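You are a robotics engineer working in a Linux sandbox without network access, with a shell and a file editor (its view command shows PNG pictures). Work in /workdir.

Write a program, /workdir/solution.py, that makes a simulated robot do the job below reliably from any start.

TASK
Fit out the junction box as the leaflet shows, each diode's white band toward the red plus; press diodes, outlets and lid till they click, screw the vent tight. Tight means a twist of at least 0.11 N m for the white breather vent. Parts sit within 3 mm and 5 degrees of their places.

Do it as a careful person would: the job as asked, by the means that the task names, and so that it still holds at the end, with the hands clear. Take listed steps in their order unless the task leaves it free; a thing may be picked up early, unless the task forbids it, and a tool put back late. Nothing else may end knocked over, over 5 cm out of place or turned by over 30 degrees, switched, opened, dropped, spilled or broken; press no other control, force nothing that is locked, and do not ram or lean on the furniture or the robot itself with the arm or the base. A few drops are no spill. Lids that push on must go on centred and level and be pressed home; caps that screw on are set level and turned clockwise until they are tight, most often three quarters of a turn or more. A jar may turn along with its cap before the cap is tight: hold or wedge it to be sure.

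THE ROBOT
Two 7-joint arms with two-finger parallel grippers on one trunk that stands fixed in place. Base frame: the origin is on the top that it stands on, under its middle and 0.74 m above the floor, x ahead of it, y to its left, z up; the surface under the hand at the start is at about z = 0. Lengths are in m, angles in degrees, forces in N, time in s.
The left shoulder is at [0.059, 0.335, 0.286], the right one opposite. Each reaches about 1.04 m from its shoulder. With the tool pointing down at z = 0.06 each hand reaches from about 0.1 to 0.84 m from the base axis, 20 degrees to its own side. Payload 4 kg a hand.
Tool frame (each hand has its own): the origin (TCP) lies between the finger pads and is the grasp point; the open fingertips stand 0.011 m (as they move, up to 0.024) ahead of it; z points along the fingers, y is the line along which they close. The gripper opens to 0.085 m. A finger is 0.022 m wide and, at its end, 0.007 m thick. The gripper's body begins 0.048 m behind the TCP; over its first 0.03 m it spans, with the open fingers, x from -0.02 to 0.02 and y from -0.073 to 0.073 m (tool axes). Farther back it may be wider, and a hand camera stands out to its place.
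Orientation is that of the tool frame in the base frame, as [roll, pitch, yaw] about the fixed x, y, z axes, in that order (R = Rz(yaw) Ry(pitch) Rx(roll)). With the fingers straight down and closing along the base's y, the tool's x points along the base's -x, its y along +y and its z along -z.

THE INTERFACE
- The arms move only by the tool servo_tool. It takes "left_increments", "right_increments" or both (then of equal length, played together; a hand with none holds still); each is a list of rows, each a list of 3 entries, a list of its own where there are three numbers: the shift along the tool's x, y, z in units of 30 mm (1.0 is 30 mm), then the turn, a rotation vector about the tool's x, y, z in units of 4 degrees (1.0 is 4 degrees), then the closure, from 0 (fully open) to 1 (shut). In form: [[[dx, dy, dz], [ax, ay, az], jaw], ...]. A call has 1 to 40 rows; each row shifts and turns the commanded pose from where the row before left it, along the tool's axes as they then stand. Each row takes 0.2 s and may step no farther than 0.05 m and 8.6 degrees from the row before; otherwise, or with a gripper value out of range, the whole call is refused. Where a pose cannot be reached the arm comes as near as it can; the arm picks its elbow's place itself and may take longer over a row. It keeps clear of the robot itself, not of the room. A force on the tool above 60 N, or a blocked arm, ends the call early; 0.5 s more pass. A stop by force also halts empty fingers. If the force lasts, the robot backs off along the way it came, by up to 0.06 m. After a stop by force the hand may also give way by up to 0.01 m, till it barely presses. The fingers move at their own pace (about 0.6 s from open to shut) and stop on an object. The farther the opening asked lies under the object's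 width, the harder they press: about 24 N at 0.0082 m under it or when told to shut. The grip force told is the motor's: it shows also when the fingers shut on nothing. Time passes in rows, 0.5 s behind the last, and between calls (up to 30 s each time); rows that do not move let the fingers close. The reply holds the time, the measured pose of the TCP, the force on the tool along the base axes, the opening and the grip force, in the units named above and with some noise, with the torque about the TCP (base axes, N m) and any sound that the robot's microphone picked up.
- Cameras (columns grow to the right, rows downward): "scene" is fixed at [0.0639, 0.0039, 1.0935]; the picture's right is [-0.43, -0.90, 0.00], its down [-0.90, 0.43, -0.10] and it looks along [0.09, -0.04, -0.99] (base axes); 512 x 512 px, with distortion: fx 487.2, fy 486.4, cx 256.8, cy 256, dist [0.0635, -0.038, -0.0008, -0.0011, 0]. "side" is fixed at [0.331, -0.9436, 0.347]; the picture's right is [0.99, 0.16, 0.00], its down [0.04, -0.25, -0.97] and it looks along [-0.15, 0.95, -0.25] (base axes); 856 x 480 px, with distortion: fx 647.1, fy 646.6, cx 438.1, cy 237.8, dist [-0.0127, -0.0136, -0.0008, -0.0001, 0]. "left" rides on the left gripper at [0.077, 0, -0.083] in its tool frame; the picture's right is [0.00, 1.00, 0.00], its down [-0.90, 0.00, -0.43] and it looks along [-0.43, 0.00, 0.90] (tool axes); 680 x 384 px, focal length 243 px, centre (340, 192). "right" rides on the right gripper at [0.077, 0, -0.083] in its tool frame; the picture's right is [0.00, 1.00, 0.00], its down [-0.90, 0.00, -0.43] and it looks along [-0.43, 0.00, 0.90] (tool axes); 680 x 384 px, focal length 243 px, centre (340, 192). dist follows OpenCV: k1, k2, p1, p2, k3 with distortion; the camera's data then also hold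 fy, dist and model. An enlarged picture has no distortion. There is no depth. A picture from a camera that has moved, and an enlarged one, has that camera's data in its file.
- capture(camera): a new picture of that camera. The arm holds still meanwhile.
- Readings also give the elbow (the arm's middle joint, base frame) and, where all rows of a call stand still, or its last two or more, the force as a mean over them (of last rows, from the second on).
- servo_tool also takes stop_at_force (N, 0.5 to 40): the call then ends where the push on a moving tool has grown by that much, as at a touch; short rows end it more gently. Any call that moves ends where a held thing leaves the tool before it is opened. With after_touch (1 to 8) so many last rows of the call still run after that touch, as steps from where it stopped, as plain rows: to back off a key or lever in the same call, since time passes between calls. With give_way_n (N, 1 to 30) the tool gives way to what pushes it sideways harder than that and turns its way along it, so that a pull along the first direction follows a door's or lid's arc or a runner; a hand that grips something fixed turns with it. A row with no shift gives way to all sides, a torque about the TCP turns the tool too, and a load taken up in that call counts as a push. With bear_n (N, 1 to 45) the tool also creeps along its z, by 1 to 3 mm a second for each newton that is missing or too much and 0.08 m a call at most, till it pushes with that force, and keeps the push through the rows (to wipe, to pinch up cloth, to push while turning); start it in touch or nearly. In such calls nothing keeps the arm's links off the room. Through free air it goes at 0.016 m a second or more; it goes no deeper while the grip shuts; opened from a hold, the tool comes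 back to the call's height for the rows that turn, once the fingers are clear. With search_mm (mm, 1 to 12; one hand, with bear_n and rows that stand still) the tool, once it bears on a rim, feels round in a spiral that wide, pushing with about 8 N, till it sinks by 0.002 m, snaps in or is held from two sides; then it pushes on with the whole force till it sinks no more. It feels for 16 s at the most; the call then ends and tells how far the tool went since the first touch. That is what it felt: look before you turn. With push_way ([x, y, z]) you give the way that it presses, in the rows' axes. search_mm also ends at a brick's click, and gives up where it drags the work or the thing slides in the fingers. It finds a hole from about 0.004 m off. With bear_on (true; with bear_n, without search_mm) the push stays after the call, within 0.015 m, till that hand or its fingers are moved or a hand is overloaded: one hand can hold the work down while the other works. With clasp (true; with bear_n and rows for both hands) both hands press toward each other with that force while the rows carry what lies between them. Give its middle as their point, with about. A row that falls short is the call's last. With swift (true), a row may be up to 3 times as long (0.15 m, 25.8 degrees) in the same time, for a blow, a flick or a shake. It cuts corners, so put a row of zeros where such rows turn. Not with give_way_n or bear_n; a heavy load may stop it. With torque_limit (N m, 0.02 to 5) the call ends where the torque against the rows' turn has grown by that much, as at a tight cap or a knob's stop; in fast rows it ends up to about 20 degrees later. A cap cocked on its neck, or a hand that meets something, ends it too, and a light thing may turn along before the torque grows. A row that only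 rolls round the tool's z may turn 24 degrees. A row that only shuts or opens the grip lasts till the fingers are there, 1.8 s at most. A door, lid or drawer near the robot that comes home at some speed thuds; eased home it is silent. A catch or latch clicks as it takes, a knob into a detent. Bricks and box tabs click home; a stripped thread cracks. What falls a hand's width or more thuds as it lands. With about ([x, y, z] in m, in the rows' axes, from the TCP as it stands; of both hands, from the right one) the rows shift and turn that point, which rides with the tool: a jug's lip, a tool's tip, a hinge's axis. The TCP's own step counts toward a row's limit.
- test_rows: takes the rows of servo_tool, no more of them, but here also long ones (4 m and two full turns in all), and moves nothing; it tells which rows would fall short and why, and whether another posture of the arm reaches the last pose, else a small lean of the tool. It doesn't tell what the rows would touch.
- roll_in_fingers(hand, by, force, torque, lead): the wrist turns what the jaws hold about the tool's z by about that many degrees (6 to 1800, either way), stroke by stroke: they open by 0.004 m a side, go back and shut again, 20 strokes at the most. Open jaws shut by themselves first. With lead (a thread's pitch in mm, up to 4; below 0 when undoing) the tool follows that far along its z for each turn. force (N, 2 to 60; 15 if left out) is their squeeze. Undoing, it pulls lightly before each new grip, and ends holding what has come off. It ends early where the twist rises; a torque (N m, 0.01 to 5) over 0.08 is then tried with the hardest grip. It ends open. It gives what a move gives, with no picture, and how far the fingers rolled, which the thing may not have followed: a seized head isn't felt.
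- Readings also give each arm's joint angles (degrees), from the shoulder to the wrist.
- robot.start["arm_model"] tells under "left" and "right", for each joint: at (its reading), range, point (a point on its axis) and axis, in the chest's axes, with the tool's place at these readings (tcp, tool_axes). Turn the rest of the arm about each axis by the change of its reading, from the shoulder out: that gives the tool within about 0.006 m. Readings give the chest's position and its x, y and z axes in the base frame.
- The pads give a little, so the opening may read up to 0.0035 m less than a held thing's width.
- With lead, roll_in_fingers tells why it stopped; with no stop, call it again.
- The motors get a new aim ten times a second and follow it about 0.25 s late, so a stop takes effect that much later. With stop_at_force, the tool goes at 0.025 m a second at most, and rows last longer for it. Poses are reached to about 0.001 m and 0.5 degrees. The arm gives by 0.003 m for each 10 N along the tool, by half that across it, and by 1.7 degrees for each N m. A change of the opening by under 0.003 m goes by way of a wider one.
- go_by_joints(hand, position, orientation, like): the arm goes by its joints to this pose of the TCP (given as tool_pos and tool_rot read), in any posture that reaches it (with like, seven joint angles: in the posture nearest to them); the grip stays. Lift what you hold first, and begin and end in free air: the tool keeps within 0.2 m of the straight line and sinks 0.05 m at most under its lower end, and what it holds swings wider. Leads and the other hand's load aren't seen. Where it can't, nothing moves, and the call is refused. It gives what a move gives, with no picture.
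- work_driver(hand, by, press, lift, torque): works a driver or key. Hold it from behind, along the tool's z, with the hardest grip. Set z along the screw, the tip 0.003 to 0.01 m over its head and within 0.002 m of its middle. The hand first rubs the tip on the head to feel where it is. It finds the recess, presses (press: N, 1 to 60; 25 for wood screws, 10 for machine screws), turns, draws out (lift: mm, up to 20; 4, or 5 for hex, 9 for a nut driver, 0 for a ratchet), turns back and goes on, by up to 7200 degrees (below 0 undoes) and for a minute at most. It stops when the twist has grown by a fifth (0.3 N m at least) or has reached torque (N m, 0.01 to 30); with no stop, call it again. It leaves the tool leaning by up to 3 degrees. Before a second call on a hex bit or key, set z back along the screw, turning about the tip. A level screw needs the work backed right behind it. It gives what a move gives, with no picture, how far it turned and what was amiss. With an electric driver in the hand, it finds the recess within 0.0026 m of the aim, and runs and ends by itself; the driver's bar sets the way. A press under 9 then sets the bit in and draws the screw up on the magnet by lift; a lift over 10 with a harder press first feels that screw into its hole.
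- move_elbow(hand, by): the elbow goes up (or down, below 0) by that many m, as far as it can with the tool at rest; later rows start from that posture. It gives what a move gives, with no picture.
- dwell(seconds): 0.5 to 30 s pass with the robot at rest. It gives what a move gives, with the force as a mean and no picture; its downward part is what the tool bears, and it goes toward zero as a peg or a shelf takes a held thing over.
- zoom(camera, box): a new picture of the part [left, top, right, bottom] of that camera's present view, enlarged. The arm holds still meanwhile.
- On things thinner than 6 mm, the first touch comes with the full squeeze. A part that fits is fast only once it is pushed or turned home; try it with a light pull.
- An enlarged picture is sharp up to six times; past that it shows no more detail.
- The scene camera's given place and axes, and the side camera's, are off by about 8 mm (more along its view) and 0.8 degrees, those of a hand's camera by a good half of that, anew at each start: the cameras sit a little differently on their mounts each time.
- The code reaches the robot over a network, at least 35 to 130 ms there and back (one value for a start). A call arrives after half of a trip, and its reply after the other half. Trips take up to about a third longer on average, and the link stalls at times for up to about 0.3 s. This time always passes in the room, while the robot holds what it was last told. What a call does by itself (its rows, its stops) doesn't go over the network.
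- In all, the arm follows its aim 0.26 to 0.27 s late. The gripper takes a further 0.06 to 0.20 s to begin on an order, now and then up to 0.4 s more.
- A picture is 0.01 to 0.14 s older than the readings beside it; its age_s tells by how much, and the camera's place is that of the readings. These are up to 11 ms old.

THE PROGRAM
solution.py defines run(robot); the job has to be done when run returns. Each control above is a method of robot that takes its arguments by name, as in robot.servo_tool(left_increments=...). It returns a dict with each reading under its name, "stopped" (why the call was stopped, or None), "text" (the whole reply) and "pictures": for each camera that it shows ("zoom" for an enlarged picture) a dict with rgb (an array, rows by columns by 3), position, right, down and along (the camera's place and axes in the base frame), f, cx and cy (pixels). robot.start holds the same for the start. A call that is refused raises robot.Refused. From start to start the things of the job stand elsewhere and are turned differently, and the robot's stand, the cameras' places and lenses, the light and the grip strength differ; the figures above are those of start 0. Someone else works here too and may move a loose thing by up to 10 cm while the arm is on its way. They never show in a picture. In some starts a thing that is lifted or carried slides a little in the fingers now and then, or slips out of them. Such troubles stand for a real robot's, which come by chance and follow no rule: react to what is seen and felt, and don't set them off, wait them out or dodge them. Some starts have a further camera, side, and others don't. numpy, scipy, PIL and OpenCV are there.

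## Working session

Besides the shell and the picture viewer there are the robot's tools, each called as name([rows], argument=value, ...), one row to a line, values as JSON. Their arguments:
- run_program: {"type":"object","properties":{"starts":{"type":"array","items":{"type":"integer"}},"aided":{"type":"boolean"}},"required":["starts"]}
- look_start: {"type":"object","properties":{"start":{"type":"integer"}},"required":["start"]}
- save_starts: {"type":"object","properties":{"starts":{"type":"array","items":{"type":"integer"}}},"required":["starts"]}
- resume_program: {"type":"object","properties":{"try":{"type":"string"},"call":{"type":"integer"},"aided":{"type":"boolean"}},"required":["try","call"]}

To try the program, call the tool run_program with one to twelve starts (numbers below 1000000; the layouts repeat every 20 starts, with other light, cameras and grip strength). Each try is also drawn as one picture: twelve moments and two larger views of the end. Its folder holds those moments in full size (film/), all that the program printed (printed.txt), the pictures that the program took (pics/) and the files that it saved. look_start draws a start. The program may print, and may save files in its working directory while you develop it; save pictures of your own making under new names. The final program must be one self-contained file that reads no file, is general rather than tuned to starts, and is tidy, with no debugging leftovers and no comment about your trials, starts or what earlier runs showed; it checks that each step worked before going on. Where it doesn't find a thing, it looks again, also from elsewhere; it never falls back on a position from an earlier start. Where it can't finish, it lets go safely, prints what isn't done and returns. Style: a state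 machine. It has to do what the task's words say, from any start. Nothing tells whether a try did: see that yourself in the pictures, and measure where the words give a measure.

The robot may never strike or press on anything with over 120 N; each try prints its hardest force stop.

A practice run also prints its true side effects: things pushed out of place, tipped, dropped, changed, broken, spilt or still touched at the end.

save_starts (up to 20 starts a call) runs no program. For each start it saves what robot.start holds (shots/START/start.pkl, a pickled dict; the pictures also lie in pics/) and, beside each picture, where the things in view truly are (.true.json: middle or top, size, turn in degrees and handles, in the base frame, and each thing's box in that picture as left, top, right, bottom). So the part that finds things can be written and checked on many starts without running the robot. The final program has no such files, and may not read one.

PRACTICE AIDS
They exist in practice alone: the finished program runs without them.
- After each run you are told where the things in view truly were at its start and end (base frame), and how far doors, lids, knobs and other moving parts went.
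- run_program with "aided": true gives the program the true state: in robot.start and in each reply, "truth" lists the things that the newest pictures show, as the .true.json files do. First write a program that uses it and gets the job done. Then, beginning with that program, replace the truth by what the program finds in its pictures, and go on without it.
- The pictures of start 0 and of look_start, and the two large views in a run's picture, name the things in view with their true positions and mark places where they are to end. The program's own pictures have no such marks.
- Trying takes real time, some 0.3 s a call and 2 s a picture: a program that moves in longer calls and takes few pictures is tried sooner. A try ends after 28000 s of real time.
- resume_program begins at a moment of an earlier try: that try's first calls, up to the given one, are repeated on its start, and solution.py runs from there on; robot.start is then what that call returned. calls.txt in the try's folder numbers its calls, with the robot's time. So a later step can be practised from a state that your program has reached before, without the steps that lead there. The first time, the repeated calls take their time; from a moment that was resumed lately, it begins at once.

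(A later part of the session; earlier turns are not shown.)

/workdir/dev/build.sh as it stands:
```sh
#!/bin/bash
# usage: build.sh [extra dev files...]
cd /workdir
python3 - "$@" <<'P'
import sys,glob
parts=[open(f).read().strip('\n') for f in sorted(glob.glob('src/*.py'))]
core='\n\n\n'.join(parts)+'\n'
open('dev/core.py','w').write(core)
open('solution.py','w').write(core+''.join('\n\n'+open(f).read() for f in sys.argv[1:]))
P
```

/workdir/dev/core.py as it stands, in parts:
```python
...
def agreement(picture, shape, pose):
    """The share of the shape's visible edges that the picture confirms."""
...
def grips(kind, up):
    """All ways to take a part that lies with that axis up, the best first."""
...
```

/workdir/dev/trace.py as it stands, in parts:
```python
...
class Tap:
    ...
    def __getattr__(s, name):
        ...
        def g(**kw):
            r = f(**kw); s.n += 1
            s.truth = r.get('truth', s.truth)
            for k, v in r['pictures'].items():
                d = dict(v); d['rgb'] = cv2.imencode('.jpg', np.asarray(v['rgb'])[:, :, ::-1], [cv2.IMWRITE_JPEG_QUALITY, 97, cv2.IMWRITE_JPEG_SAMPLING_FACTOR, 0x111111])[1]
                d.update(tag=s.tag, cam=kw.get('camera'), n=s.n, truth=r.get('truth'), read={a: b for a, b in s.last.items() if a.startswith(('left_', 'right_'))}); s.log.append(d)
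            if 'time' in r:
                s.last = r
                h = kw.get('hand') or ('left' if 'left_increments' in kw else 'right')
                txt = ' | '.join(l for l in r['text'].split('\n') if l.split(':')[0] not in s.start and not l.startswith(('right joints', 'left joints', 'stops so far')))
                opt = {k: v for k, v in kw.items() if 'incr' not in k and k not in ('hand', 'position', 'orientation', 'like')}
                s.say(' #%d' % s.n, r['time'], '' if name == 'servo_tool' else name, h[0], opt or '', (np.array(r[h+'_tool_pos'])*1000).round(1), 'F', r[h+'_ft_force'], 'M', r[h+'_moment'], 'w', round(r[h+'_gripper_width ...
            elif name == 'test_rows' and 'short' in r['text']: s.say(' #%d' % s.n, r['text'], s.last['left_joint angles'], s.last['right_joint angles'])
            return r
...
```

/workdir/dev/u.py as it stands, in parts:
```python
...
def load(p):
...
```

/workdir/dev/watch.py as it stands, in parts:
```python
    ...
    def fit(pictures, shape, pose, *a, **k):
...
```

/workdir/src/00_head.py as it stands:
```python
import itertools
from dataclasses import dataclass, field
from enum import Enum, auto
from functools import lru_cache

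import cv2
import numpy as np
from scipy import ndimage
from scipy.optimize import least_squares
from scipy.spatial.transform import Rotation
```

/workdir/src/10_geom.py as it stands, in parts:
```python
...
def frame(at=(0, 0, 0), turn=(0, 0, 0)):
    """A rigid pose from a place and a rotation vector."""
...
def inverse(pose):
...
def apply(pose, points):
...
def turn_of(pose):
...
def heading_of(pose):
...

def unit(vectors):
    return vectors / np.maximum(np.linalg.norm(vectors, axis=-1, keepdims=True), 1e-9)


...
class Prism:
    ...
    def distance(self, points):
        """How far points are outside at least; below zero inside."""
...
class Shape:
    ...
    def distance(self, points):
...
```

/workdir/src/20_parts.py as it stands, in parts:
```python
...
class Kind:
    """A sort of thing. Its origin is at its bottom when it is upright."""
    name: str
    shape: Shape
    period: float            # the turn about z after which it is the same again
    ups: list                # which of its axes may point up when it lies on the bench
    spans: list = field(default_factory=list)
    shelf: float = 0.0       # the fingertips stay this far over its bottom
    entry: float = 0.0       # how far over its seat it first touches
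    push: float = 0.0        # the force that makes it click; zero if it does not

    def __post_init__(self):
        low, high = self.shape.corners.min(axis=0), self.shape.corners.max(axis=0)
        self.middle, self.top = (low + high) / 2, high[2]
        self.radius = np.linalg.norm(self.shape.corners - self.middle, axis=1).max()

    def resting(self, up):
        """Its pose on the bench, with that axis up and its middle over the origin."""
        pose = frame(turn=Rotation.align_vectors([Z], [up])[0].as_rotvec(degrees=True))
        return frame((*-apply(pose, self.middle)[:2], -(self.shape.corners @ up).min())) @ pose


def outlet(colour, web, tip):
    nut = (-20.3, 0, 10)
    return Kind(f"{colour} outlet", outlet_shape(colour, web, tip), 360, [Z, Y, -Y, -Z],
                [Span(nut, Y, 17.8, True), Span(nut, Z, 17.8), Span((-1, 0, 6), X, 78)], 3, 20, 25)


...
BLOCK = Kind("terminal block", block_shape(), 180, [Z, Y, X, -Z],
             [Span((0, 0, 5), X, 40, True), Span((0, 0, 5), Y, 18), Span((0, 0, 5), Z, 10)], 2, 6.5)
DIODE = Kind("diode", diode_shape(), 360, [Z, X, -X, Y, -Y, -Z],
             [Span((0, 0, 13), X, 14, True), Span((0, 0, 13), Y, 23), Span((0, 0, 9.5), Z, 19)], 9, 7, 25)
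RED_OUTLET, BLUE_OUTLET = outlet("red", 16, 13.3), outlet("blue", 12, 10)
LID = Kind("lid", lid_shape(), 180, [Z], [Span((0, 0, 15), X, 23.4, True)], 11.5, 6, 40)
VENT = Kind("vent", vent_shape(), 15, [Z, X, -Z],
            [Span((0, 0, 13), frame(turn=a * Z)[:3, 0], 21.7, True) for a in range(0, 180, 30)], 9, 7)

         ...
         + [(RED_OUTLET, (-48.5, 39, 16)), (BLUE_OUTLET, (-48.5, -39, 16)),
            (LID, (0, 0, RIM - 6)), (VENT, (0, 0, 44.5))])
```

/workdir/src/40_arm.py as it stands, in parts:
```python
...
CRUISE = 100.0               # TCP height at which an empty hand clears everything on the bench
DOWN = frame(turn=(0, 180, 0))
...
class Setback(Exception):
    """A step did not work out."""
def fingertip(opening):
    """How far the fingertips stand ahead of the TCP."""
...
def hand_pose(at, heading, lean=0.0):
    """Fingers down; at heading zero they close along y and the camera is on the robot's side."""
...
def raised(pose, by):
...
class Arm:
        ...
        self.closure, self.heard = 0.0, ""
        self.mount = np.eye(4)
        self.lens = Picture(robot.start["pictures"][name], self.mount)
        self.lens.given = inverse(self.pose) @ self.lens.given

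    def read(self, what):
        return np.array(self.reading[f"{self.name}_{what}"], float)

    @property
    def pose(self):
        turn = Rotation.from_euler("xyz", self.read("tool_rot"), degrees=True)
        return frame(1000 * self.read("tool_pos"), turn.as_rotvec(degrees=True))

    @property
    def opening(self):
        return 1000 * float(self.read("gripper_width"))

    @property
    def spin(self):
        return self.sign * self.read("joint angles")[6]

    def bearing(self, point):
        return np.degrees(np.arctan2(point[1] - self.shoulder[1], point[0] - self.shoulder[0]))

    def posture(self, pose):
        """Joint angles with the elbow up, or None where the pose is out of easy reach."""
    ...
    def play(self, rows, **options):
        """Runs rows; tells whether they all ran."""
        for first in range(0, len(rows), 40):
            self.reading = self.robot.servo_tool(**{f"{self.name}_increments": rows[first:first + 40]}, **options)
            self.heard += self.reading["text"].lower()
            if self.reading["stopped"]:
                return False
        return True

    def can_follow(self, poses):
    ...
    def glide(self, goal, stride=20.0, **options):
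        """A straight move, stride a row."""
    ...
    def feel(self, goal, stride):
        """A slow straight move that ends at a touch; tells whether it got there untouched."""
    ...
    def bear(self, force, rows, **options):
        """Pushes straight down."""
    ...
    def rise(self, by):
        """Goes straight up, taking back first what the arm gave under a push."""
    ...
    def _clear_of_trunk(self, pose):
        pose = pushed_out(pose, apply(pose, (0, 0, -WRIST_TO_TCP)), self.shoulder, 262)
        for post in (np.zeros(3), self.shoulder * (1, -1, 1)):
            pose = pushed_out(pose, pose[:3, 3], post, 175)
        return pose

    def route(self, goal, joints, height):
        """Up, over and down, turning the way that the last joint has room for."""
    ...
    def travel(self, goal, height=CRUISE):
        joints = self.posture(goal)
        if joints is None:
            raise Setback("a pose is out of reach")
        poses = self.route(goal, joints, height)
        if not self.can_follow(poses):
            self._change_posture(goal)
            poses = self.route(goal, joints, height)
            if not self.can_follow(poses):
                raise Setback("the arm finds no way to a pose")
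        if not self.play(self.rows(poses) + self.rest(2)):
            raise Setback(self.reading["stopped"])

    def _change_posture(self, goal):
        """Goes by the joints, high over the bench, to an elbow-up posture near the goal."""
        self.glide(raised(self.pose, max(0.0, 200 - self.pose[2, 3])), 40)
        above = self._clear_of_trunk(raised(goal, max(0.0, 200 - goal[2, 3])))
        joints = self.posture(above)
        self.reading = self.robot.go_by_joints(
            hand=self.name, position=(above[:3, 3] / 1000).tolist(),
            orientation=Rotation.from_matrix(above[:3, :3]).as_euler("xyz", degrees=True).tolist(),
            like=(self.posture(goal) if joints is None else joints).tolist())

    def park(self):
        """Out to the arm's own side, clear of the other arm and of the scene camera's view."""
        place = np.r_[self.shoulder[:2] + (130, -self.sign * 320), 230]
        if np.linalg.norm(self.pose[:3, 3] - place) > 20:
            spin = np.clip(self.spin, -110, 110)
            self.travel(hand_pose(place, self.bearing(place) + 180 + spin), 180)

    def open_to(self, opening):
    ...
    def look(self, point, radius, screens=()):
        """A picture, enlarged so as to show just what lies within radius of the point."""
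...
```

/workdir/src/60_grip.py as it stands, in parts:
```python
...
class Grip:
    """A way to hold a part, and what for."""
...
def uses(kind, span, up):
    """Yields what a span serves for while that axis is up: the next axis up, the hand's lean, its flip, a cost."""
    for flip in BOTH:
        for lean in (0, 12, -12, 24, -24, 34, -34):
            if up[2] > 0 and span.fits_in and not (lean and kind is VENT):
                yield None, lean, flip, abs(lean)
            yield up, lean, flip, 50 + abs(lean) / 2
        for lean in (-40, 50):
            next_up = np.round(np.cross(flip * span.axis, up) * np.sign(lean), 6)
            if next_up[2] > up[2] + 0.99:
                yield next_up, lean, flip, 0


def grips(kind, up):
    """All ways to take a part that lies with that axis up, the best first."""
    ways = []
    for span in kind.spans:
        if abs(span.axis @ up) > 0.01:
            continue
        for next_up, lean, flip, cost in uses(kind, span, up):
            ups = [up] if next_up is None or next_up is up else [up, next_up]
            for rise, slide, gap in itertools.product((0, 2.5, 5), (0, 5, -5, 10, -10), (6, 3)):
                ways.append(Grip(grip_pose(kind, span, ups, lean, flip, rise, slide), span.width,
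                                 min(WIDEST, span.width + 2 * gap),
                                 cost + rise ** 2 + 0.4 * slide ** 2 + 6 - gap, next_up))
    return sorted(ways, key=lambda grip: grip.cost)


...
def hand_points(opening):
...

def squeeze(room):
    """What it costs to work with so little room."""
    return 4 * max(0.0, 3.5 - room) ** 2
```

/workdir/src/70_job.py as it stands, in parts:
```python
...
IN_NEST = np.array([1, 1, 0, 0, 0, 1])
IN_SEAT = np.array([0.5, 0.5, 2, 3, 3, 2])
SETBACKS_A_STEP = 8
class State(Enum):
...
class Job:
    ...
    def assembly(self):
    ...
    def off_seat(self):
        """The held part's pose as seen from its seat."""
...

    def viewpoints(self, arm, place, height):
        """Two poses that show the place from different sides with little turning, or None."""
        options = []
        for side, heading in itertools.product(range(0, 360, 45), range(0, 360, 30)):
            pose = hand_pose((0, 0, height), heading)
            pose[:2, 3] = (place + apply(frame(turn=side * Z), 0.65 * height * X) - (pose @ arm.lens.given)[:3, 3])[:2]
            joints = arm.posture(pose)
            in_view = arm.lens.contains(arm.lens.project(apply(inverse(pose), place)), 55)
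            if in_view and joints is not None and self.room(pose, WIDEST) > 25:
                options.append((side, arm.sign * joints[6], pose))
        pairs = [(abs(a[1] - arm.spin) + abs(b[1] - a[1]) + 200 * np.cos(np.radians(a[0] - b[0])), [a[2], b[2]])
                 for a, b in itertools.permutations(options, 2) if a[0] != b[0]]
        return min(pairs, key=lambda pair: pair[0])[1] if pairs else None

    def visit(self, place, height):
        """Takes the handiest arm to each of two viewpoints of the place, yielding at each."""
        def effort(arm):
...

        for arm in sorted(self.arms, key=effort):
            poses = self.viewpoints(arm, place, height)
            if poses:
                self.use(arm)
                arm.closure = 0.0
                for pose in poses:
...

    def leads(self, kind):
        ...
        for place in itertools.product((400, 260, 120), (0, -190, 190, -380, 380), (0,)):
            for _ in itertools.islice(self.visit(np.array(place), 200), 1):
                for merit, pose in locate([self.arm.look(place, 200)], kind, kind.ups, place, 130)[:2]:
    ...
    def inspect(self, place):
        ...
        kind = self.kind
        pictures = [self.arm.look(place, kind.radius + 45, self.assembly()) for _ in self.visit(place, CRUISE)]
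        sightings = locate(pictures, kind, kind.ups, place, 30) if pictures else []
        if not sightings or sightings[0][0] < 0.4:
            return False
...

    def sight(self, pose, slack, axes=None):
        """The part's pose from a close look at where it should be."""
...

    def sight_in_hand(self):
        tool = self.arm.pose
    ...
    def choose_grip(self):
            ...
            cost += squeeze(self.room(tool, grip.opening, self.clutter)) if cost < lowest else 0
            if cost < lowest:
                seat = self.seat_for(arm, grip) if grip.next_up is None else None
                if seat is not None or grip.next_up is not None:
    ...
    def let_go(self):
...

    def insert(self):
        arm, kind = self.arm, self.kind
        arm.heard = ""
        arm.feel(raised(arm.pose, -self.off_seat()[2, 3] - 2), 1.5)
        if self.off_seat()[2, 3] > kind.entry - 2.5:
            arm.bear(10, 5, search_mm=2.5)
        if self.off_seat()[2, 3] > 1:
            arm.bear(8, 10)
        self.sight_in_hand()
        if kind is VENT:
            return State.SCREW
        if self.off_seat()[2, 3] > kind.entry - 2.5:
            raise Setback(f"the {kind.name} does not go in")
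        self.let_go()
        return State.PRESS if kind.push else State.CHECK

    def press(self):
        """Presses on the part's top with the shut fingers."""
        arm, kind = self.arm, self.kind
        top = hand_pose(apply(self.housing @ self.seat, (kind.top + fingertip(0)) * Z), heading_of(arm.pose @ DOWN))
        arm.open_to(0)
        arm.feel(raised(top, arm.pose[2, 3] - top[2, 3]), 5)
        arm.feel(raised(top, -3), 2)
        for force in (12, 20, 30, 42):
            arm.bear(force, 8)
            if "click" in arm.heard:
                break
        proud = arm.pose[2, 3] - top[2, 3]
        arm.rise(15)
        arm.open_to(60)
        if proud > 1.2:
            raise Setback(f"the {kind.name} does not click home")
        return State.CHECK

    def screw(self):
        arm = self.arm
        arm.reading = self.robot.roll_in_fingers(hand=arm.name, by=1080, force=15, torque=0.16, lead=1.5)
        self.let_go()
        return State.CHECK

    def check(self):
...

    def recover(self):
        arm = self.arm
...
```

```bash
cd /workdir; cat dev/show.py; cat dev/u.py; ls dev shots | head -70; python3 -c "
import json
d=json.load(open('shots/0/pics/000_scene.true.json'))
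print(json.dumps(d)[:3000])"
```

```text
import sys
from t1 import *
KN={k.name:k for k in K.values()}
def shown(d,crop=True):
    p=pic(d)
    if 'camera' in d: p.given=d['camera']; p.mount=np.eye(4)
    im=draw(p,[(KN[n].shape,q) for n,q in d.get('fits',[]) if n in KN]); return im[:,110:570] if crop else im
if __name__=='__main__':
    L=load(f'../runs/{sys.argv[1]}/log.pkl'); R=[tuple(map(int,a.split('-'))) for a in sys.argv[2:]]
    D=[d for d in L if d['cam']!='scene' and any(r[0]<=d['n']<=r[-1] for r in R)][:12]
    mosaic([cv2.resize(shown(d),None,fx=.83,fy=.83,interpolation=cv2.INTER_AREA) for d in D],4,'../view/a.png',labels=[f"{d['n']} {d['tag']}" for d in D])
import pickle,cv2,sys,numpy as np
from mos import mosaic
np.set_printoptions(precision=3,suppress=True,linewidth=160)
def load(p):
    L=pickle.load(open(p,'rb'))
    for d in L: d['rgb']=cv2.imdecode(d['rgb'],1)[:,:,::-1].copy()
    return L
def proj(d,X):
    v=(X-d['position'])@np.array([d['right'],d['down'],d['along']]).T
    return v[...,:2]/v[...,2:]*d['f']+[d['cx'],d['cy']]
def rect(img,pr,O,U,V,ur,vr,s,grid=5):
    u=np.arange(ur[0],ur[1],1/s); v=np.arange(vr[0],vr[1],1/s)
    X=np.array(O)+(u[None,:,None]*np.array(U)+v[:,None,None]*np.array(V))/1000
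    m=pr(X).astype(np.float32)
    o=cv2.remap(img[:,:,::-1],m[...,0],m[...,1],cv2.INTER_CUBIC).copy()
    o=(255*(o/255.)**0.7).astype(np.uint8)
    g=o.copy()
    for a in range(-200,200,grid):
        x=int(round((a-ur[0])*s)); y=int(round((a-vr[0])*s))
        cv2.line(g,(x,0),(x,9999),(0,255,0)); cv2.line(g,(0,y),(9999,y),(0,255,0))
    o=cv2.addWeighted(o,.8,g,.2,0)
    for a in range(-200,200,grid):
        x=int(round((a-ur[0])*s)); y=int(round((a-vr[0])*s))
        cv2.putText(o,str(a),(x+1,10),0,.35,(0,255,255)); cv2.putText(o,str(a),(0,y-1),0,.35,(0,255,255))
    return o
def draw(pic,items,screens=(),scale=1,gamma=.75):
    import core as C
    im=(255*(pic.rgb[:,:,::-1]/255)**gamma).astype(np.uint8)
    im=cv2.resize(im,None,fx=scale,fy=scale,interpolation=cv2.INTER_CUBIC)
    for shape,pose in items:
        P,T,W=shape.outline(C.apply(C.inverse(pose),pic.eye)); X=C.apply(pose,P)
        k=pic.shows(X)
        for (u,v),w in zip((pic.project(X[k])+.5)*scale-.5,W[k]):
            if 0<=u<im.shape[1]-1 and 0<=v<im.shape[0]-1: im[int(round(v)),int(round(u))]=(0,255,0) if w==1 else (255,0,255)
    return im
def toolpose(d):
    import core as C
    r=d['read']; h=d['cam']
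    return C.frame(1000*np.array(r[h+'_tool_pos']),C.Rotation.from_euler('xyz',r[h+'_tool_rot'],degrees=True).as_rotvec(degrees=True))
def pic(d,mount=None):
    import core as C
    if mount is None: mount=d.get('mount',np.eye(4))
    if d['cam']=='scene': return C.Picture(d,mount)
    return C.Picture(d,mount,[(C.Shape(C.fingers(1000*d['read'][d['cam']+'_gripper_width']),50),toolpose(d))])
dev:
ba0.py
ba1.py
ba2.py
build.sh
core.py
e1.py
e2.py
e3.py
e4.py
lib0.py
mos.py
mount0.npy
show.py
t1.py
t2.py
t3.py
t4.py
t5.py
t6.py
t7.py
tr.sh
trace.py
truth.py
u.py
watch.py

shots:
0
1
10
11
12
13
14
15
16
17
18
19
2
3
4
5
6
7
8
9
{"time_s": 0.0, "things": [{"name": "brass terminal block", "centre": [0.181, -0.068, 0.005], "size": [0.018, 0.04, 0.01], "yaw": 87.0, "tilt": 0, "foot_top_z": [0.0, 0.01], "box": [260, 240, 274, 259]}, {"name": "brass terminal block", "centre": [0.493, 0.075, 0.005], "size": [0.018, 0.04, 0.01], "yaw": 7.0, "tilt": 0, "foot_top_z": [0.0, 0.01], "box": [142, 145, 161, 161]}, {"name": "brass terminal block", "centre": [0.157, 0.243, 0.005], "size": [0.018, 0.04, 0.01], "yaw": 107.0, "tilt": 0, "foot_top_z": [0.0, 0.01], "box": [135, 310, 153, 329]}, {"name": "brass terminal block", "centre": [0.498, -0.159, 0.005], "size": [0.018, 0.04, 0.01], "yaw": -107.0, "tilt": 0, "foot_top_z": [0.0, 0.01], "box": [238, 99, 249, 118]}, {"name": "bypass diode", "centre": [0.259, 0.055, 0.01], "size": [0.023, 0.014, 0.019], "yaw": 89.0, "tilt": 0, "foot_top_z": [0.0, 0.019], "box": [196, 236, 208, 246]}, {"name": "bypass diode", "centre": [0.512, -0.01, 0.01], "size": [0.023, 0.014, 0.019], "yaw": 124.0, "tilt": 0, "foot_top_z": [0.0, 0.019], "box": [175, 123, 187, 136]}, {"name": "bypass diode", "centre": [0.278, 0.215, 0.01], "size": [0.023, 0.014, 0.019], "yaw":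 79.0, "tilt": 0, "foot_top_z": [0.0, 0.019], "box": [126, 260, 139, 269]}, {"name": "red cable outlet", "centre": [0.338, -0.26, 0.01], "size": [0.022, 0.078, 0.02], "yaw": 92.0, "tilt": 0, "foot_top_z": [0.0, 0.02], "box": [304, 135, 323, 168]}, {"name": "blue cable outlet", "centre": [0.08, -0.208, 0.01], "size": [0.022, 0.078, 0.02], "yaw": 92.0, "tilt": 0, "foot_top_z": [0.0, 0.02], "box": [334, 247, 354, 280]}, {"name": "finned lid", "centre": [0.456, -0.283, 0.011], "size": [0.132, 0.1, 0.022], "yaw": 102.0, "tilt": 0, "foot_top_z": [0.0, 0.022], "box": [264, 75, 336, 136]}, {"name": "white breather vent", "centre": [0.284, -0.109, 0.01], "size": [0.022, 0.022, 0.019], "yaw": -91.0, "tilt": 0, "foot_top_z": [0.0, 0.019], "box": [259, 195, 269, 205]}, {"name": "scrap tray", "centre": [0.428, 0.33, 0.015], "size": [0.11, 0.13, 0.03], "yaw": -90.0, "tilt": 0, "foot_top_z": [0.0, 0.03], "box": [19, 188, 92, 262]}, {"name": "diode board", "centre": [0.408, 0.11, 0.006], "size": [0.136, 0.1, 0.012], "yaw": -90.0, "tilt": 0, "foot_top_z": [0.0, 0.012], "box": [115, 159, 189, 226]}, {"name": "worn wheel", "centre": [0.288, 0.34, 0.013], "size": [0.052, 0.049, 0.026], "yaw": -90.0, "tilt": 0, "foot_top_z": [0.0, 0.026], "box": [64, 273, 91, 297]}, {"name": "roller leaflet", "centre": [0.637, 0.48, 0.133], "size": [0.42, 0.193, 0.265], "yaw": -90.0, "tilt": 0, "foot_top_z": [0.0, 0.265], "box": [-2, 89, 64, 199]}, {"name": "junction box housing", "centre": [0.378, -0.08, 0.021], "size": [0.132, 0.1, 0.03], "yaw": -90.0, "tilt": 0, "foot_top_z": [0.006, 0.036], "box": [197, 133, 270, 201]}]}
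```

```bash
cd /workdir/dev; cat t1.py | head -30; OMP_NUM_THREADS=1 python3 show.py 014_start3 376-412
```

```text
from u import *
import core as C, time
from core import frame, apply, inverse
K={'housing':C.HOUSING,'block':C.BLOCK,'bypass':C.DIODE,'red':C.RED_OUTLET,'blue':C.BLUE_OUTLET,'lid':C.LID,'vent':C.VENT}
if __name__=='__main__':
  for s in (21,26,29):
    L=load(f'../runs/010_start{s}/log.pkl'); T=L[0]['all']
    tiles=[(x,y) for x in (150,450) for y in (-350,0,350)]
    for k,kind in K.items():
        t0=time.time(); F=[]
        for d,c in zip(L[1:7],tiles): F+=C.locate([pic(d)],kind,c,175,3 if k in('housing','lid') else 1.5)
        F.sort(key=lambda f:-f[0]); G=[]
        for f in F:
            if all(np.linalg.norm(apply(f[1],kind.middle)-apply(g[1],kind.middle))>20 for g in G): G.append(f)
        X=np.array([t['centre'][:2] for t in T if k in t['name']])*1000
        print(s,k,'%.1fs'%(time.time()-t0),[(round(float(f[0]),2),round(np.linalg.norm(X-f[1][:2,3],axis=1).min()),round(f[1][2,2])) for f in G[:len(X)+3]])
```

View /workdir/view/a.png

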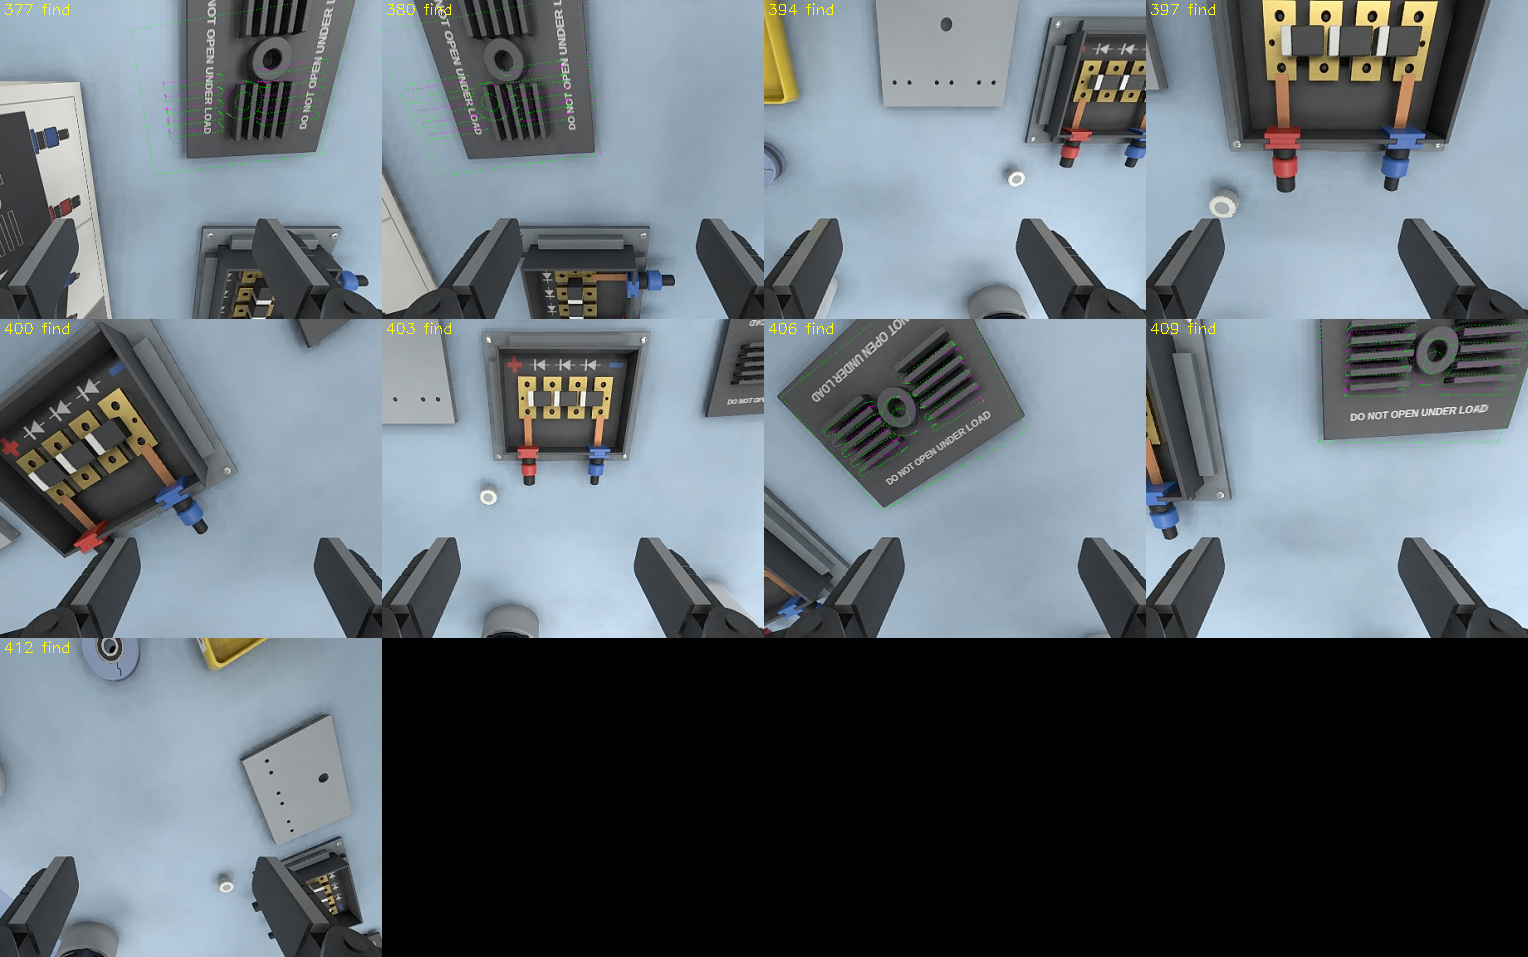

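```bash
cd /workdir/dev; python3 - <<'P'
import pickle,numpy as np
for run in ('014_start12','014_start3'):
    L=pickle.load(open(f'../runs/{run}/log.pkl','rb'))
    print(run)
    out=[]
    last=None
    for d in L:
        if d['cam']=='scene' or d['tag'] not in('find','carry','calibrate'): continue
        j=d['read'][d['cam']+'_joint angles']
        s='%d%s:%d/%d/%d'%(d['n'],d['cam'][0],j[0],j[1],j[2])
        if s.split(':')[1]!=last: out.append(s)
        last=s.split(':')[1]
    print(' '.join(out))
P
python3 - <<'P'
import pickle
s=pickle.load(open('/workdir/shots/0/start.pkl','rb'))
print(s['arm_model']['right']['range'], s.keys())
P
```

```text
014_start12
16l:18/53/-55 19l:8/37/-66 22l:35/23/-25 25l:42/41/-19 30r:51/28/12 33r:53/7/14 36r:36/8/0 39r:33/28/0 42r:62/36/-16 45r:53/25/-17 58r:34/32/-1 71l:25/29/-3 74l:23/38/-10 87l:27/51/-42 100l:19/40/-36 103l:13/40/-29 116l:29/52/-42 130r:67/40/-19 133r:72/42/-3 142r:88/36/12 145r:93/34/4 159r:78/34/16 162r:95/31/17 175r:45/32/16 186r:66/35/8 189r:61/39/16 202r:78/47/61 223r:94/56/40 226r:99/43/41 239r:75/44/61 260r:65/32/56 263r:60/37/45 276r:42/30/11 298r:62/27/1 301r:57/30/10 314r:73/33/33 334r:100/21/36 337r:101/20/54 350r:25/28/-19 372r:-15/15/1 375r:-11/27/0 388r:37/31/0 410r:42/25/-1 413r:48/21/-10 426r:46/30/11
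014_start3
16l:29/42/-29 19l:23/25/-35 22l:51/20/0 25l:54/38/0 30r:52/29/13 33r:55/9/16 36r:36/9/0 39r:34/28/0 42r:58/36/-8 45r:61/44/0 58r:45/35/5 69r:30/30/3 72r:32/38/13 85r:41/33/3 96r:65/29/-3 99r:58/32/3 112r:38/32/3 125r:57/21/-4 128r:55/14/-14 141r:29/38/33 157r:24/14/23 160r:-2/14/-7 173r:49/35/12 183r:23/21/12 186r:22/13/6 199r:74/42/52 220r:90/40/30 223r:88/28/31 236r:41/31/4 258r:24/35/11 261r:21/26/2 274r:38/30/4 297r:33/19/1 300r:39/14/-7 313r:70/32/29 335r:79/25/57 338r:73/28/77 353l:29/58/-60 377r:39/36/38 380r:50/23/40 394r:63/34/6 397r:52/25/5 400r:46/20/13 403r:51/16/6 406r:16/18/19 409r:28/18/10 412r:65/42/-6 415r:31/3/16 420l:-77/-8/-59 423l:0/32/-57 426l:29/46/-49 429l:-39/-2/-39 432l:51/56/-58 435l:-58/-19/-43 438l:36/46/-69 441l:56/42/-59 446r:58/29/-12 449r:-36/-15/46 454l:-119/-9/-19 469l:1/27/-62 472l:20/35/-42 475l:13/45/-42 478l:38/37/-45 481l:-16/3/-19 486r:10/-5/15 491l:-30/8/-4 494l:23/5/-53 497l:51/31/-44 500l:-1/-3/-13 503l:58/50/-27 506l:6/0/-11 509l:29/-3/-34 512l:40/35/-44 517r:72/32/-28 521r:134/-67/-38 526l:-66/-11/23 541l:15/19/-41 544l:22/40/-25 547l:32/31/-25 550l:47/32/-27 553l:18/3/-20
[[-175.0, 175.0], [-126.0, 126.0], [-175.0, 175.0], [2.0, 145.0], [-175.0, 175.0], [-117.0, 117.0], [-175.0, 175.0]] dict_keys(['stopped', 'text', 'time', 'left_tool_pos', 'left_tool_rot', 'left_ft_force', 'left_moment', 'left_gripper_width', 'left_gripper_force', 'left_joint angles', 'left_elbow', 'right_tool_pos', 'right_tool_rot', 'right_ft_force', 'right_moment', 'right_gripper_width', 'right_gripper_force', 'right_joint angles', 'right_elbow', 'chest position', 'chest axes', 'pictures', 'arm_model'])
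```

```bash
cd /workdir; python3 - <<'P'
import re
def sub(f,a,b,n=1):
    s=open(f).read(); assert s.count(a)>=1,(f,a); open(f,'w').write(s.replace(a,b) if n==0 else s.replace(a,b,n))
f='src/20_parts.py'
sub(f,'''    entry: float = 0.0       # how far over its seat it first touches
    push: float = 0.0        # the force that makes it click; zero if it does not
''','''    entry: float = 0.0       # how far over its seat it stops when it misses the way in
    inside: float = 0.0      # how far over its seat it stops at most when it has found the way in
    clicks: bool = False
''')
sub(f,"X, 78)], 3, 20, 25)","X, 78)], 3, 20, 8, True)")
sub(f,"Z, 10)], 2, 6.5)","Z, 10)], 2, 6.5, 3)")
sub(f,"Z, 19)], 9, 7, 25)","Z, 19)], 9, 7, 4, True)")
sub(f,"11.5, 6, 40)","11.5, 6, 3, True)")
sub(f,"range(0, 180, 30)], 9, 7)","range(0, 180, 30)], 9, 6, 4.9)")
sub(f,"(VENT, (0, 0, 44.5))","(VENT, (0, 0, 45.7))")

f='src/40_arm.py'
sub(f,"self.shoulder, 262)\n","self.shoulder, 290)\n")
sub(f,'''        poses = self.route(goal, joints, height)
        if not self.can_follow(poses):
            self._change_posture(goal)
''','''        poses = self.route(goal, joints, height)
        if self.twisted or not self.can_follow(poses):
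            self._straighten()
''')
s=open(f).read()
a=s.index("    def _change_posture"); b=s.index("    def park")
s=s[:a]+'''    def _straighten(self):
        """Takes up the elbow-up posture again, high over the bench."""
        above = self._clear_of_trunk(raised(self.pose, max(0.0, 180 - self.pose[2, 3])))
        self.glide(raised(self.pose, above[2, 3] - self.pose[2, 3]), 40)
        self.glide(above, 40)
        self.reading = self.robot.move_elbow(hand=self.name, by=0.3)
        joints = self.posture(self.pose)
        if self.twisted and joints is not None:
            self.reading = self.robot.go_by_joints(hand=self.name, position=self.read("tool_pos").tolist(),
                                                   orientation=self.read("tool_rot").tolist(), like=joints.tolist())

'''+s[b:]
s=s.replace('''    def bearing(self, point):''','''    @property
    def twisted(self):
        joints = self.read("joint angles")
        return joints[1] < -15 or abs(joints[2]) > 85

    def bearing(self, point):''')
open(f,'w').write(s)

f='src/60_grip.py'
sub(f,"            if up[2] > 0 and span.fits_in and not (lean and kind is VENT):\n","            if up[2] > 0 and span.fits_in:\n")
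sub(f,'''                ways.append(Grip(''','''                if kind is VENT and next_up is None and (lean or slide):
                    continue     # the vent is screwed in about the tool's own axis
                ways.append(Grip(''')
sub(f,'''def squeeze(room):''','''def closes_freely(kind, grip):
    """Whether the fingers meet the part at the span's ends and nowhere else."""
    return kind.shape.distance(apply(grip.pose, hand_points(grip.width + 3))).min() > 0.9


def squeeze(room):''')

f='src/70_job.py'
sub(f,"IN_SEAT = np.array([0.5, 0.5, 2, 3, 3, 2])","IN_SEAT = np.array([0.5, 0.5, 0.2, 0.5, 0.5, 1])")
sub(f,'''    def viewpoints(self, arm, place, height):
        """Two poses that show the place from different sides with little turning, or None."""
        options = []
''','''    def viewpoints(self, arm, place, radius):
        """Two poses that show all within radius of the place from different sides, or None."""
        options, height = [], max(CRUISE, 2.1 * radius)
        rim = [apply(frame(place, side * Z), radius * X) for side in range(0, 360, 30)]
''')
sub(f,"apply(inverse(pose), place)), 55)\n","apply(inverse(pose), rim))).all()\n")
sub(f,"def visit(self, place, height):","def visit(self, place, radius):")
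sub(f,"poses = self.viewpoints(arm, place, height)","poses = self.viewpoints(arm, place, radius)")
sub(f,"self.visit(np.array(place), 200)","self.visit(np.array(place), 100)")
sub(f,'''        pictures = [self.arm.look(place, kind.radius + 45, self.assembly()) for _ in self.visit(place, CRUISE)]
''','''        pictures = [self.arm.look(place, kind.radius + 45, self.assembly())
                    for _ in self.visit(place, kind.radius + 18)]
''')
sub(f,"            if cost < lowest:\n                seat","            if cost < lowest and closes_freely(self.kind, grip):\n                seat")
s=open(f).read()
a=s.index("    def insert(self)"); b=s.index("    def recover(self)")
s=s[:a]+'''    def insert(self):
        """Lowers the part till it touches, and feels for the way in if it does not sink."""
        arm, kind = self.arm, self.kind
        arm.heard = ""
        arm.feel(raised(arm.pose, -self.off_seat()[2, 3] - 2), 1.5)
        arm.bear(6, 6)
        if self.off_seat()[2, 3] > kind.inside and not arm.heard_click:
            arm.bear(10, 5, search_mm=3)
            arm.bear(8, 8)
        if self.off_seat()[2, 3] > kind.inside and not arm.heard_click:
            raise Setback(f"the {kind.name} does not go in")
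        if kind is VENT:
            return State.SCREW
        self.let_go()
        return State.PRESS if kind.clicks else State.CHECK

    def press(self):
        """Presses on the part's top with the shut fingers till it has clicked."""
        arm, kind = self.arm, self.kind
        top = hand_pose(apply(self.housing @ self.seat, (kind.top + fingertip(0)) * Z), heading_of(arm.pose @ DOWN))
        arm.open_to(0)
        arm.feel(raised(top, arm.pose[2, 3] - top[2, 3]), 5)
        arm.feel(raised(top, -3), 2)
        for force in (22, 32, 42):
            arm.bear(force, 10)
            if arm.heard_click:
                break
        proud = arm.pose[2, 3] - top[2, 3]
        arm.rise(15)
        arm.open_to(60)
        if proud > 1.2:
            raise Setback(f"the {kind.name} does not click home")
        return State.CHECK

    def screw(self):
        arm = self.arm
        arm.reading = self.robot.roll_in_fingers(hand=arm.name, by=1260, force=15, torque=0.16, lead=1.5)
        print(arm.reading["text"])
        self.let_go()
        return State.CHECK

    def check(self):
        """Looks whether the part sits in its seat, if need be from several sides."""
        seat = self.housing @ self.seat
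        views = itertools.chain([None], self.visit(apply(seat, self.kind.middle), self.kind.radius))
        if not any(self.sits_at(seat) for _ in views):
            raise Setback(f"the {self.kind.name} does not sit in its seat")
        self.fitted.append((self.steps.pop(0)[0].shape, self.seat))
        self.setbacks, self.last_seen = 0, None
        return State.FIND if self.steps else State.FINISH

'''+s[b:]
a=s.index("    def sight(self"); b=s.index("    def sight_in_hand")
s=s[:a]+'''    def glimpse(self, pose, slack, axes=None):
        """The part's pose from a close look at where it should be; None if it is not there."""
        picture = self.arm.look(apply(pose, self.kind.middle), self.kind.radius + 10, self.assembly())
        pose = fit([picture], self.kind.shape, pose, slack, 2.5, axes)
        return pose if agreement(picture, self.kind.shape, pose) > 0.55 else None

    def sight(self, pose, slack, axes=None):
        pose = self.glimpse(pose, slack, axes)
        if pose is None:
            raise Setback(f"the {self.kind.name} is not where it should be")
        return pose

    def sits_at(self, seat):
        pose = self.glimpse(seat, IN_SEAT)
        return pose is not None and alike(pose, seat, 2, 4)

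'''+s[b:]
open(f,'w').write(s)
sub('src/40_arm.py','''    def bearing(self, point):''','''    @property
    def heard_click(self):
        return "snap" in self.heard or "click" in self.heard

    def bearing(self, point):''')
sub('src/40_arm.py','''            self.heard += self.reading["text"].lower()
''','''            self.heard += "".join(re.findall(r"heard:.*", self.reading["text"]))
''')
sub('src/00_head.py','import itertools\n','import itertools\nimport re\n')
sub('src/10_geom.py','''def unit(vectors):''','''def alike(pose, other, shift, turn):
    """Whether two poses differ by no more than that shift and turn."""
    step = inverse(pose) @ other
    return np.linalg.norm(step[:3, 3]) <= shift and np.linalg.norm(turn_of(step)) <= turn


def unit(vectors):''')
sub('dev/trace.py',"if l.split(':')[0] not in s.start and","if (l.split(':')[0] not in s.start or l.startswith('stopped')) and")
P
grep -h -o "heard: [a-z ,]*" runs/01[234]*/trace.txt | sort | uniq -c; grep -h "search_mm" runs/014*/trace.txt | sed 's/.*first touch//' | cut -c1-330 | head -12; dev/build.sh dev/trace.py dev/watch.py; python3 -c "import solution"
```

```text
      1 heard: snap
     10 heard: snap 
: [0.0005, -0.0004, -0.0069] | stopped in row 5 (left hand): it sank and bears again, or is held from two sides; the commanded pose is now the measured one
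: [-0.0001, 0.0003, -0.0046] | heard: snap | stopped in row 5 (right hand): it sank and bears again, or is held from two sides; the commanded pose is now the measured one
: [-0.0005, -0.0001, -0.0049] | heard: snap | stopped in row 5 (right hand): it sank and bears again, or is held from two sides; the commanded pose is now the measured one
: [0.0003, -0.0003, -0.006] | heard: snap | stopped in row 5 (right hand): it sank and bears again, or is held from two sides; the commanded pose is now the measured one
: [-0.0008, -0.0008, -0.0186] | heard: snap | stopped in row 5 (right hand): it sank and bears again, or is held from two sides; the commanded pose is now the measured one
: [0.0003, -0.001, -0.0001]
: [-0.0003, -0.0005, -0.0001]
: [-0.0001, 0.0001, -0.0052] | heard: snap | stopped in row 5 (right hand): it sank and bears again, or is held from two sides; the commanded pose is now the measured one
: [0.0002, -0.0001, -0.004] | heard: snap | stopped in row 5 (right hand): it sank and bears again, or is held from two sides; the commanded pose is now the measured one
: [-0.0001, -0.0004, -0.0044] | heard: snap | stopped in row 5 (right hand): it sank and bears again, or is held from two sides; the commanded pose is now the measured one
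```

```bash
cd /workdir; dev/build.sh dev/trace.py dev/watch.py; cd dev; OMP_NUM_THREADS=1 python3 - <<'P'
import core as C, numpy as np, collections, time
for k in (C.BLOCK,C.DIODE,C.RED_OUTLET,C.LID,C.VENT):
    for up in k.ups:
        t=time.time()
        G=C.grips(k,up)
        G=[g for g in G if g.opening==min(85,g.width+12)]
        ok=[g for g in G if C.closes_freely(k,g)]
        c=collections.Counter((g.width,None if g.next_up is None else tuple(g.next_up.round(1).tolist())) for g in ok)
        print(k.name,up,len(G),len(ok),dict(c),'best',[round(g.cost) for g in ok[:3]],'%.1f'%(time.time()-t))
P
```

```text
terminal block [0. 0. 1.] 630 630 {(40, None): 210, (40, (0.0, 0.0, 1.0)): 210, (18, (0.0, 0.0, 1.0)): 210} best [0, 0, 6] 0.3
terminal block [0. 1. 0.] 450 450 {(40, (0.0, 0.0, 1.0)): 30, (40, (0.0, 1.0, 0.0)): 210, (10, (0.0, 1.0, 0.0)): 210} best [0, 0, 6] 0.2
terminal block [1. 0. 0.] 450 450 {(18, (-0.0, -0.0, 1.0)): 30, (18, (1.0, 0.0, 0.0)): 210, (10, (1.0, 0.0, 0.0)): 210} best [0, 0, 6] 0.2
terminal block [-0. -0. -1.] 540 540 {(40, (-0.0, -1.0, -0.0)): 30, (40, (0.0, 1.0, 0.0)): 30, (18, (1.0, -0.0, -0.0)): 30, (18, (-1.0, 0.0, 0.0)): 30, (40, (-0.0, -0.0, -1.0)): 210, (18, (-0.0, -0.0, -1.0)): 210} best [0, 0, 0] 0.2
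diode [0. 0. 1.] 630 630 {(14, None): 210, (14, (0.0, 0.0, 1.0)): 210, (23, (0.0, 0.0, 1.0)): 210} best [0, 0, 6] 0.2
diode [1. 0. 0.] 450 450 {(23, (-0.0, -0.0, 1.0)): 30, (23, (1.0, 0.0, 0.0)): 210, (19, (1.0, 0.0, 0.0)): 210} best [0, 0, 6] 0.2
diode [-1. -0. -0.] 450 450 {(23, (0.0, 0.0, 1.0)): 30, (23, (-1.0, -0.0, -0.0)): 210, (19, (-1.0, -0.0, -0.0)): 210} best [0, 0, 6] 0.1
diode [0. 1. 0.] 450 450 {(14, (0.0, 0.0, 1.0)): 30, (14, (0.0, 1.0, 0.0)): 210, (19, (0.0, 1.0, 0.0)): 210} best [0, 0, 6] 0.1
diode [-0. -1. -0.] 450 450 {(14, (-0.0, -0.0, 1.0)): 30, (14, (-0.0, -1.0, -0.0)): 210, (19, (-0.0, -1.0, -0.0)): 210} best [0, 0, 6] 0.1
diode [-0. -0. -1.] 540 540 {(14, (-0.0, -1.0, -0.0)): 30, (14, (0.0, 1.0, 0.0)): 30, (23, (1.0, -0.0, -0.0)): 30, (23, (-1.0, 0.0, 0.0)): 30, (14, (-0.0, -0.0, -1.0)): 210, (23, (-0.0, -0.0, -1.0)): 210} best [0, 0, 0] 0.2
red outlet [0. 0. 1.] 630 454 {(17.8, None): 122, (17.8, (0.0, 0.0, 1.0)): 122, (78, (0.0, 0.0, 1.0)): 210} best [0, 0, 6] 0.4
red outlet [0. 1. 0.] 450 358 {(78, (0.0, 0.0, 1.0)): 30, (17.8, (0.0, 1.0, 0.0)): 118, (78, (0.0, 1.0, 0.0)): 210} best [0, 0, 6] 0.2
red outlet [-0. -1. -0.] 450 358 {(78, (-0.0, -0.0, 1.0)): 30, (17.8, (-0.0, -1.0, -0.0)): 118, (78, (-0.0, -1.0, -0.0)): 210} best [0, 0, 6] 0.2
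red outlet [-0. -0. -1.] 540 413 {(17.8, (-1.0, 0.0, 0.0)): 19, (78, (-0.0, -1.0, -0.0)): 30, (78, (0.0, 1.0, 0.0)): 30, (17.8, (1.0, -0.0, -0.0)): 6, (17.8, (-0.0, -0.0, -1.0)): 118, (78, (-0.0, -0.0, -1.0)): 210} best [0, 0, 0] 0.3
lid [0. 0. 1.] 420 204 {(23.4, None): 102, (23.4, (0.0, 0.0, 1.0)): 102} best [0, 0, 6] 0.4
vent [0. 0. 1.] 1296 1296 {(21.7, None): 36, (21.7, (0.0, 0.0, 1.0)): 1260} best [0, 0, 0] 0.4
vent [1. 0. 0.] 240 240 {(21.7, (-0.0, -0.0, 1.0)): 30, (21.7, (1.0, 0.0, 0.0)): 210} best [0, 0, 6] 0.1
vent [-0. -0. -1.] 1620 1620 {(21.7, (-0.0, -1.0, -0.0)): 30, (21.7, (0.0, 1.0, 0.0)): 30, (21.7, (0.5, -0.9, -0.0)): 30, (21.7, (-0.5, 0.9, 0.0)): 30, (21.7, (0.9, -0.5, -0.0)): 30, (21.7, (-0.9, 0.5, 0.0)): 30, (21.7, (1.0, -0.0, -0.0)): 30, (21.7, (-1.0, 0.0, 0.0)): 30, (21.7, (0.9, 0.5, -0.0)): 30, (21.7, (-0.9, -0.5, 0.0)): 30, (21.7, (0.5, 0.9, -0.0)): 30, (21.7, (-0.5, -0.9, 0.0)): 30, (21.7, (-0.0, -0.0, -1.0)): 1260} best [0, 0, 0] 0.5
```

```bash
cd /workdir; cat > dev/ed.py <<'P'
def sub(f,a,b,n=1):
    f='/workdir/src/'+f if '/' not in f else f
    s=open(f).read(); assert s.count(a)>=1,(f,a); open(f,'w').write(s.replace(a,b) if n==0 else s.replace(a,b,n))
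def block(f,a,b,new):
    f='/workdir/src/'+f if '/' not in f else f
    s=open(f).read(); i=s.index(a); j=s.index(b,i) if b else len(s); open(f,'w').write(s[:i]+new+s[j:])
P
cd dev; python3 - <<'P'
from ed import *
sub('60_grip.py',"            if next_up[2] > up[2] + 0.99:\n","            if next_up[2] > up[2] and any(np.allclose(next_up, steady) for steady in kind.ups):\n")
P
cd ..; dev/build.sh dev/trace.py dev/watch.py; python3 -c "import solution"
```

```text
(no output)
```

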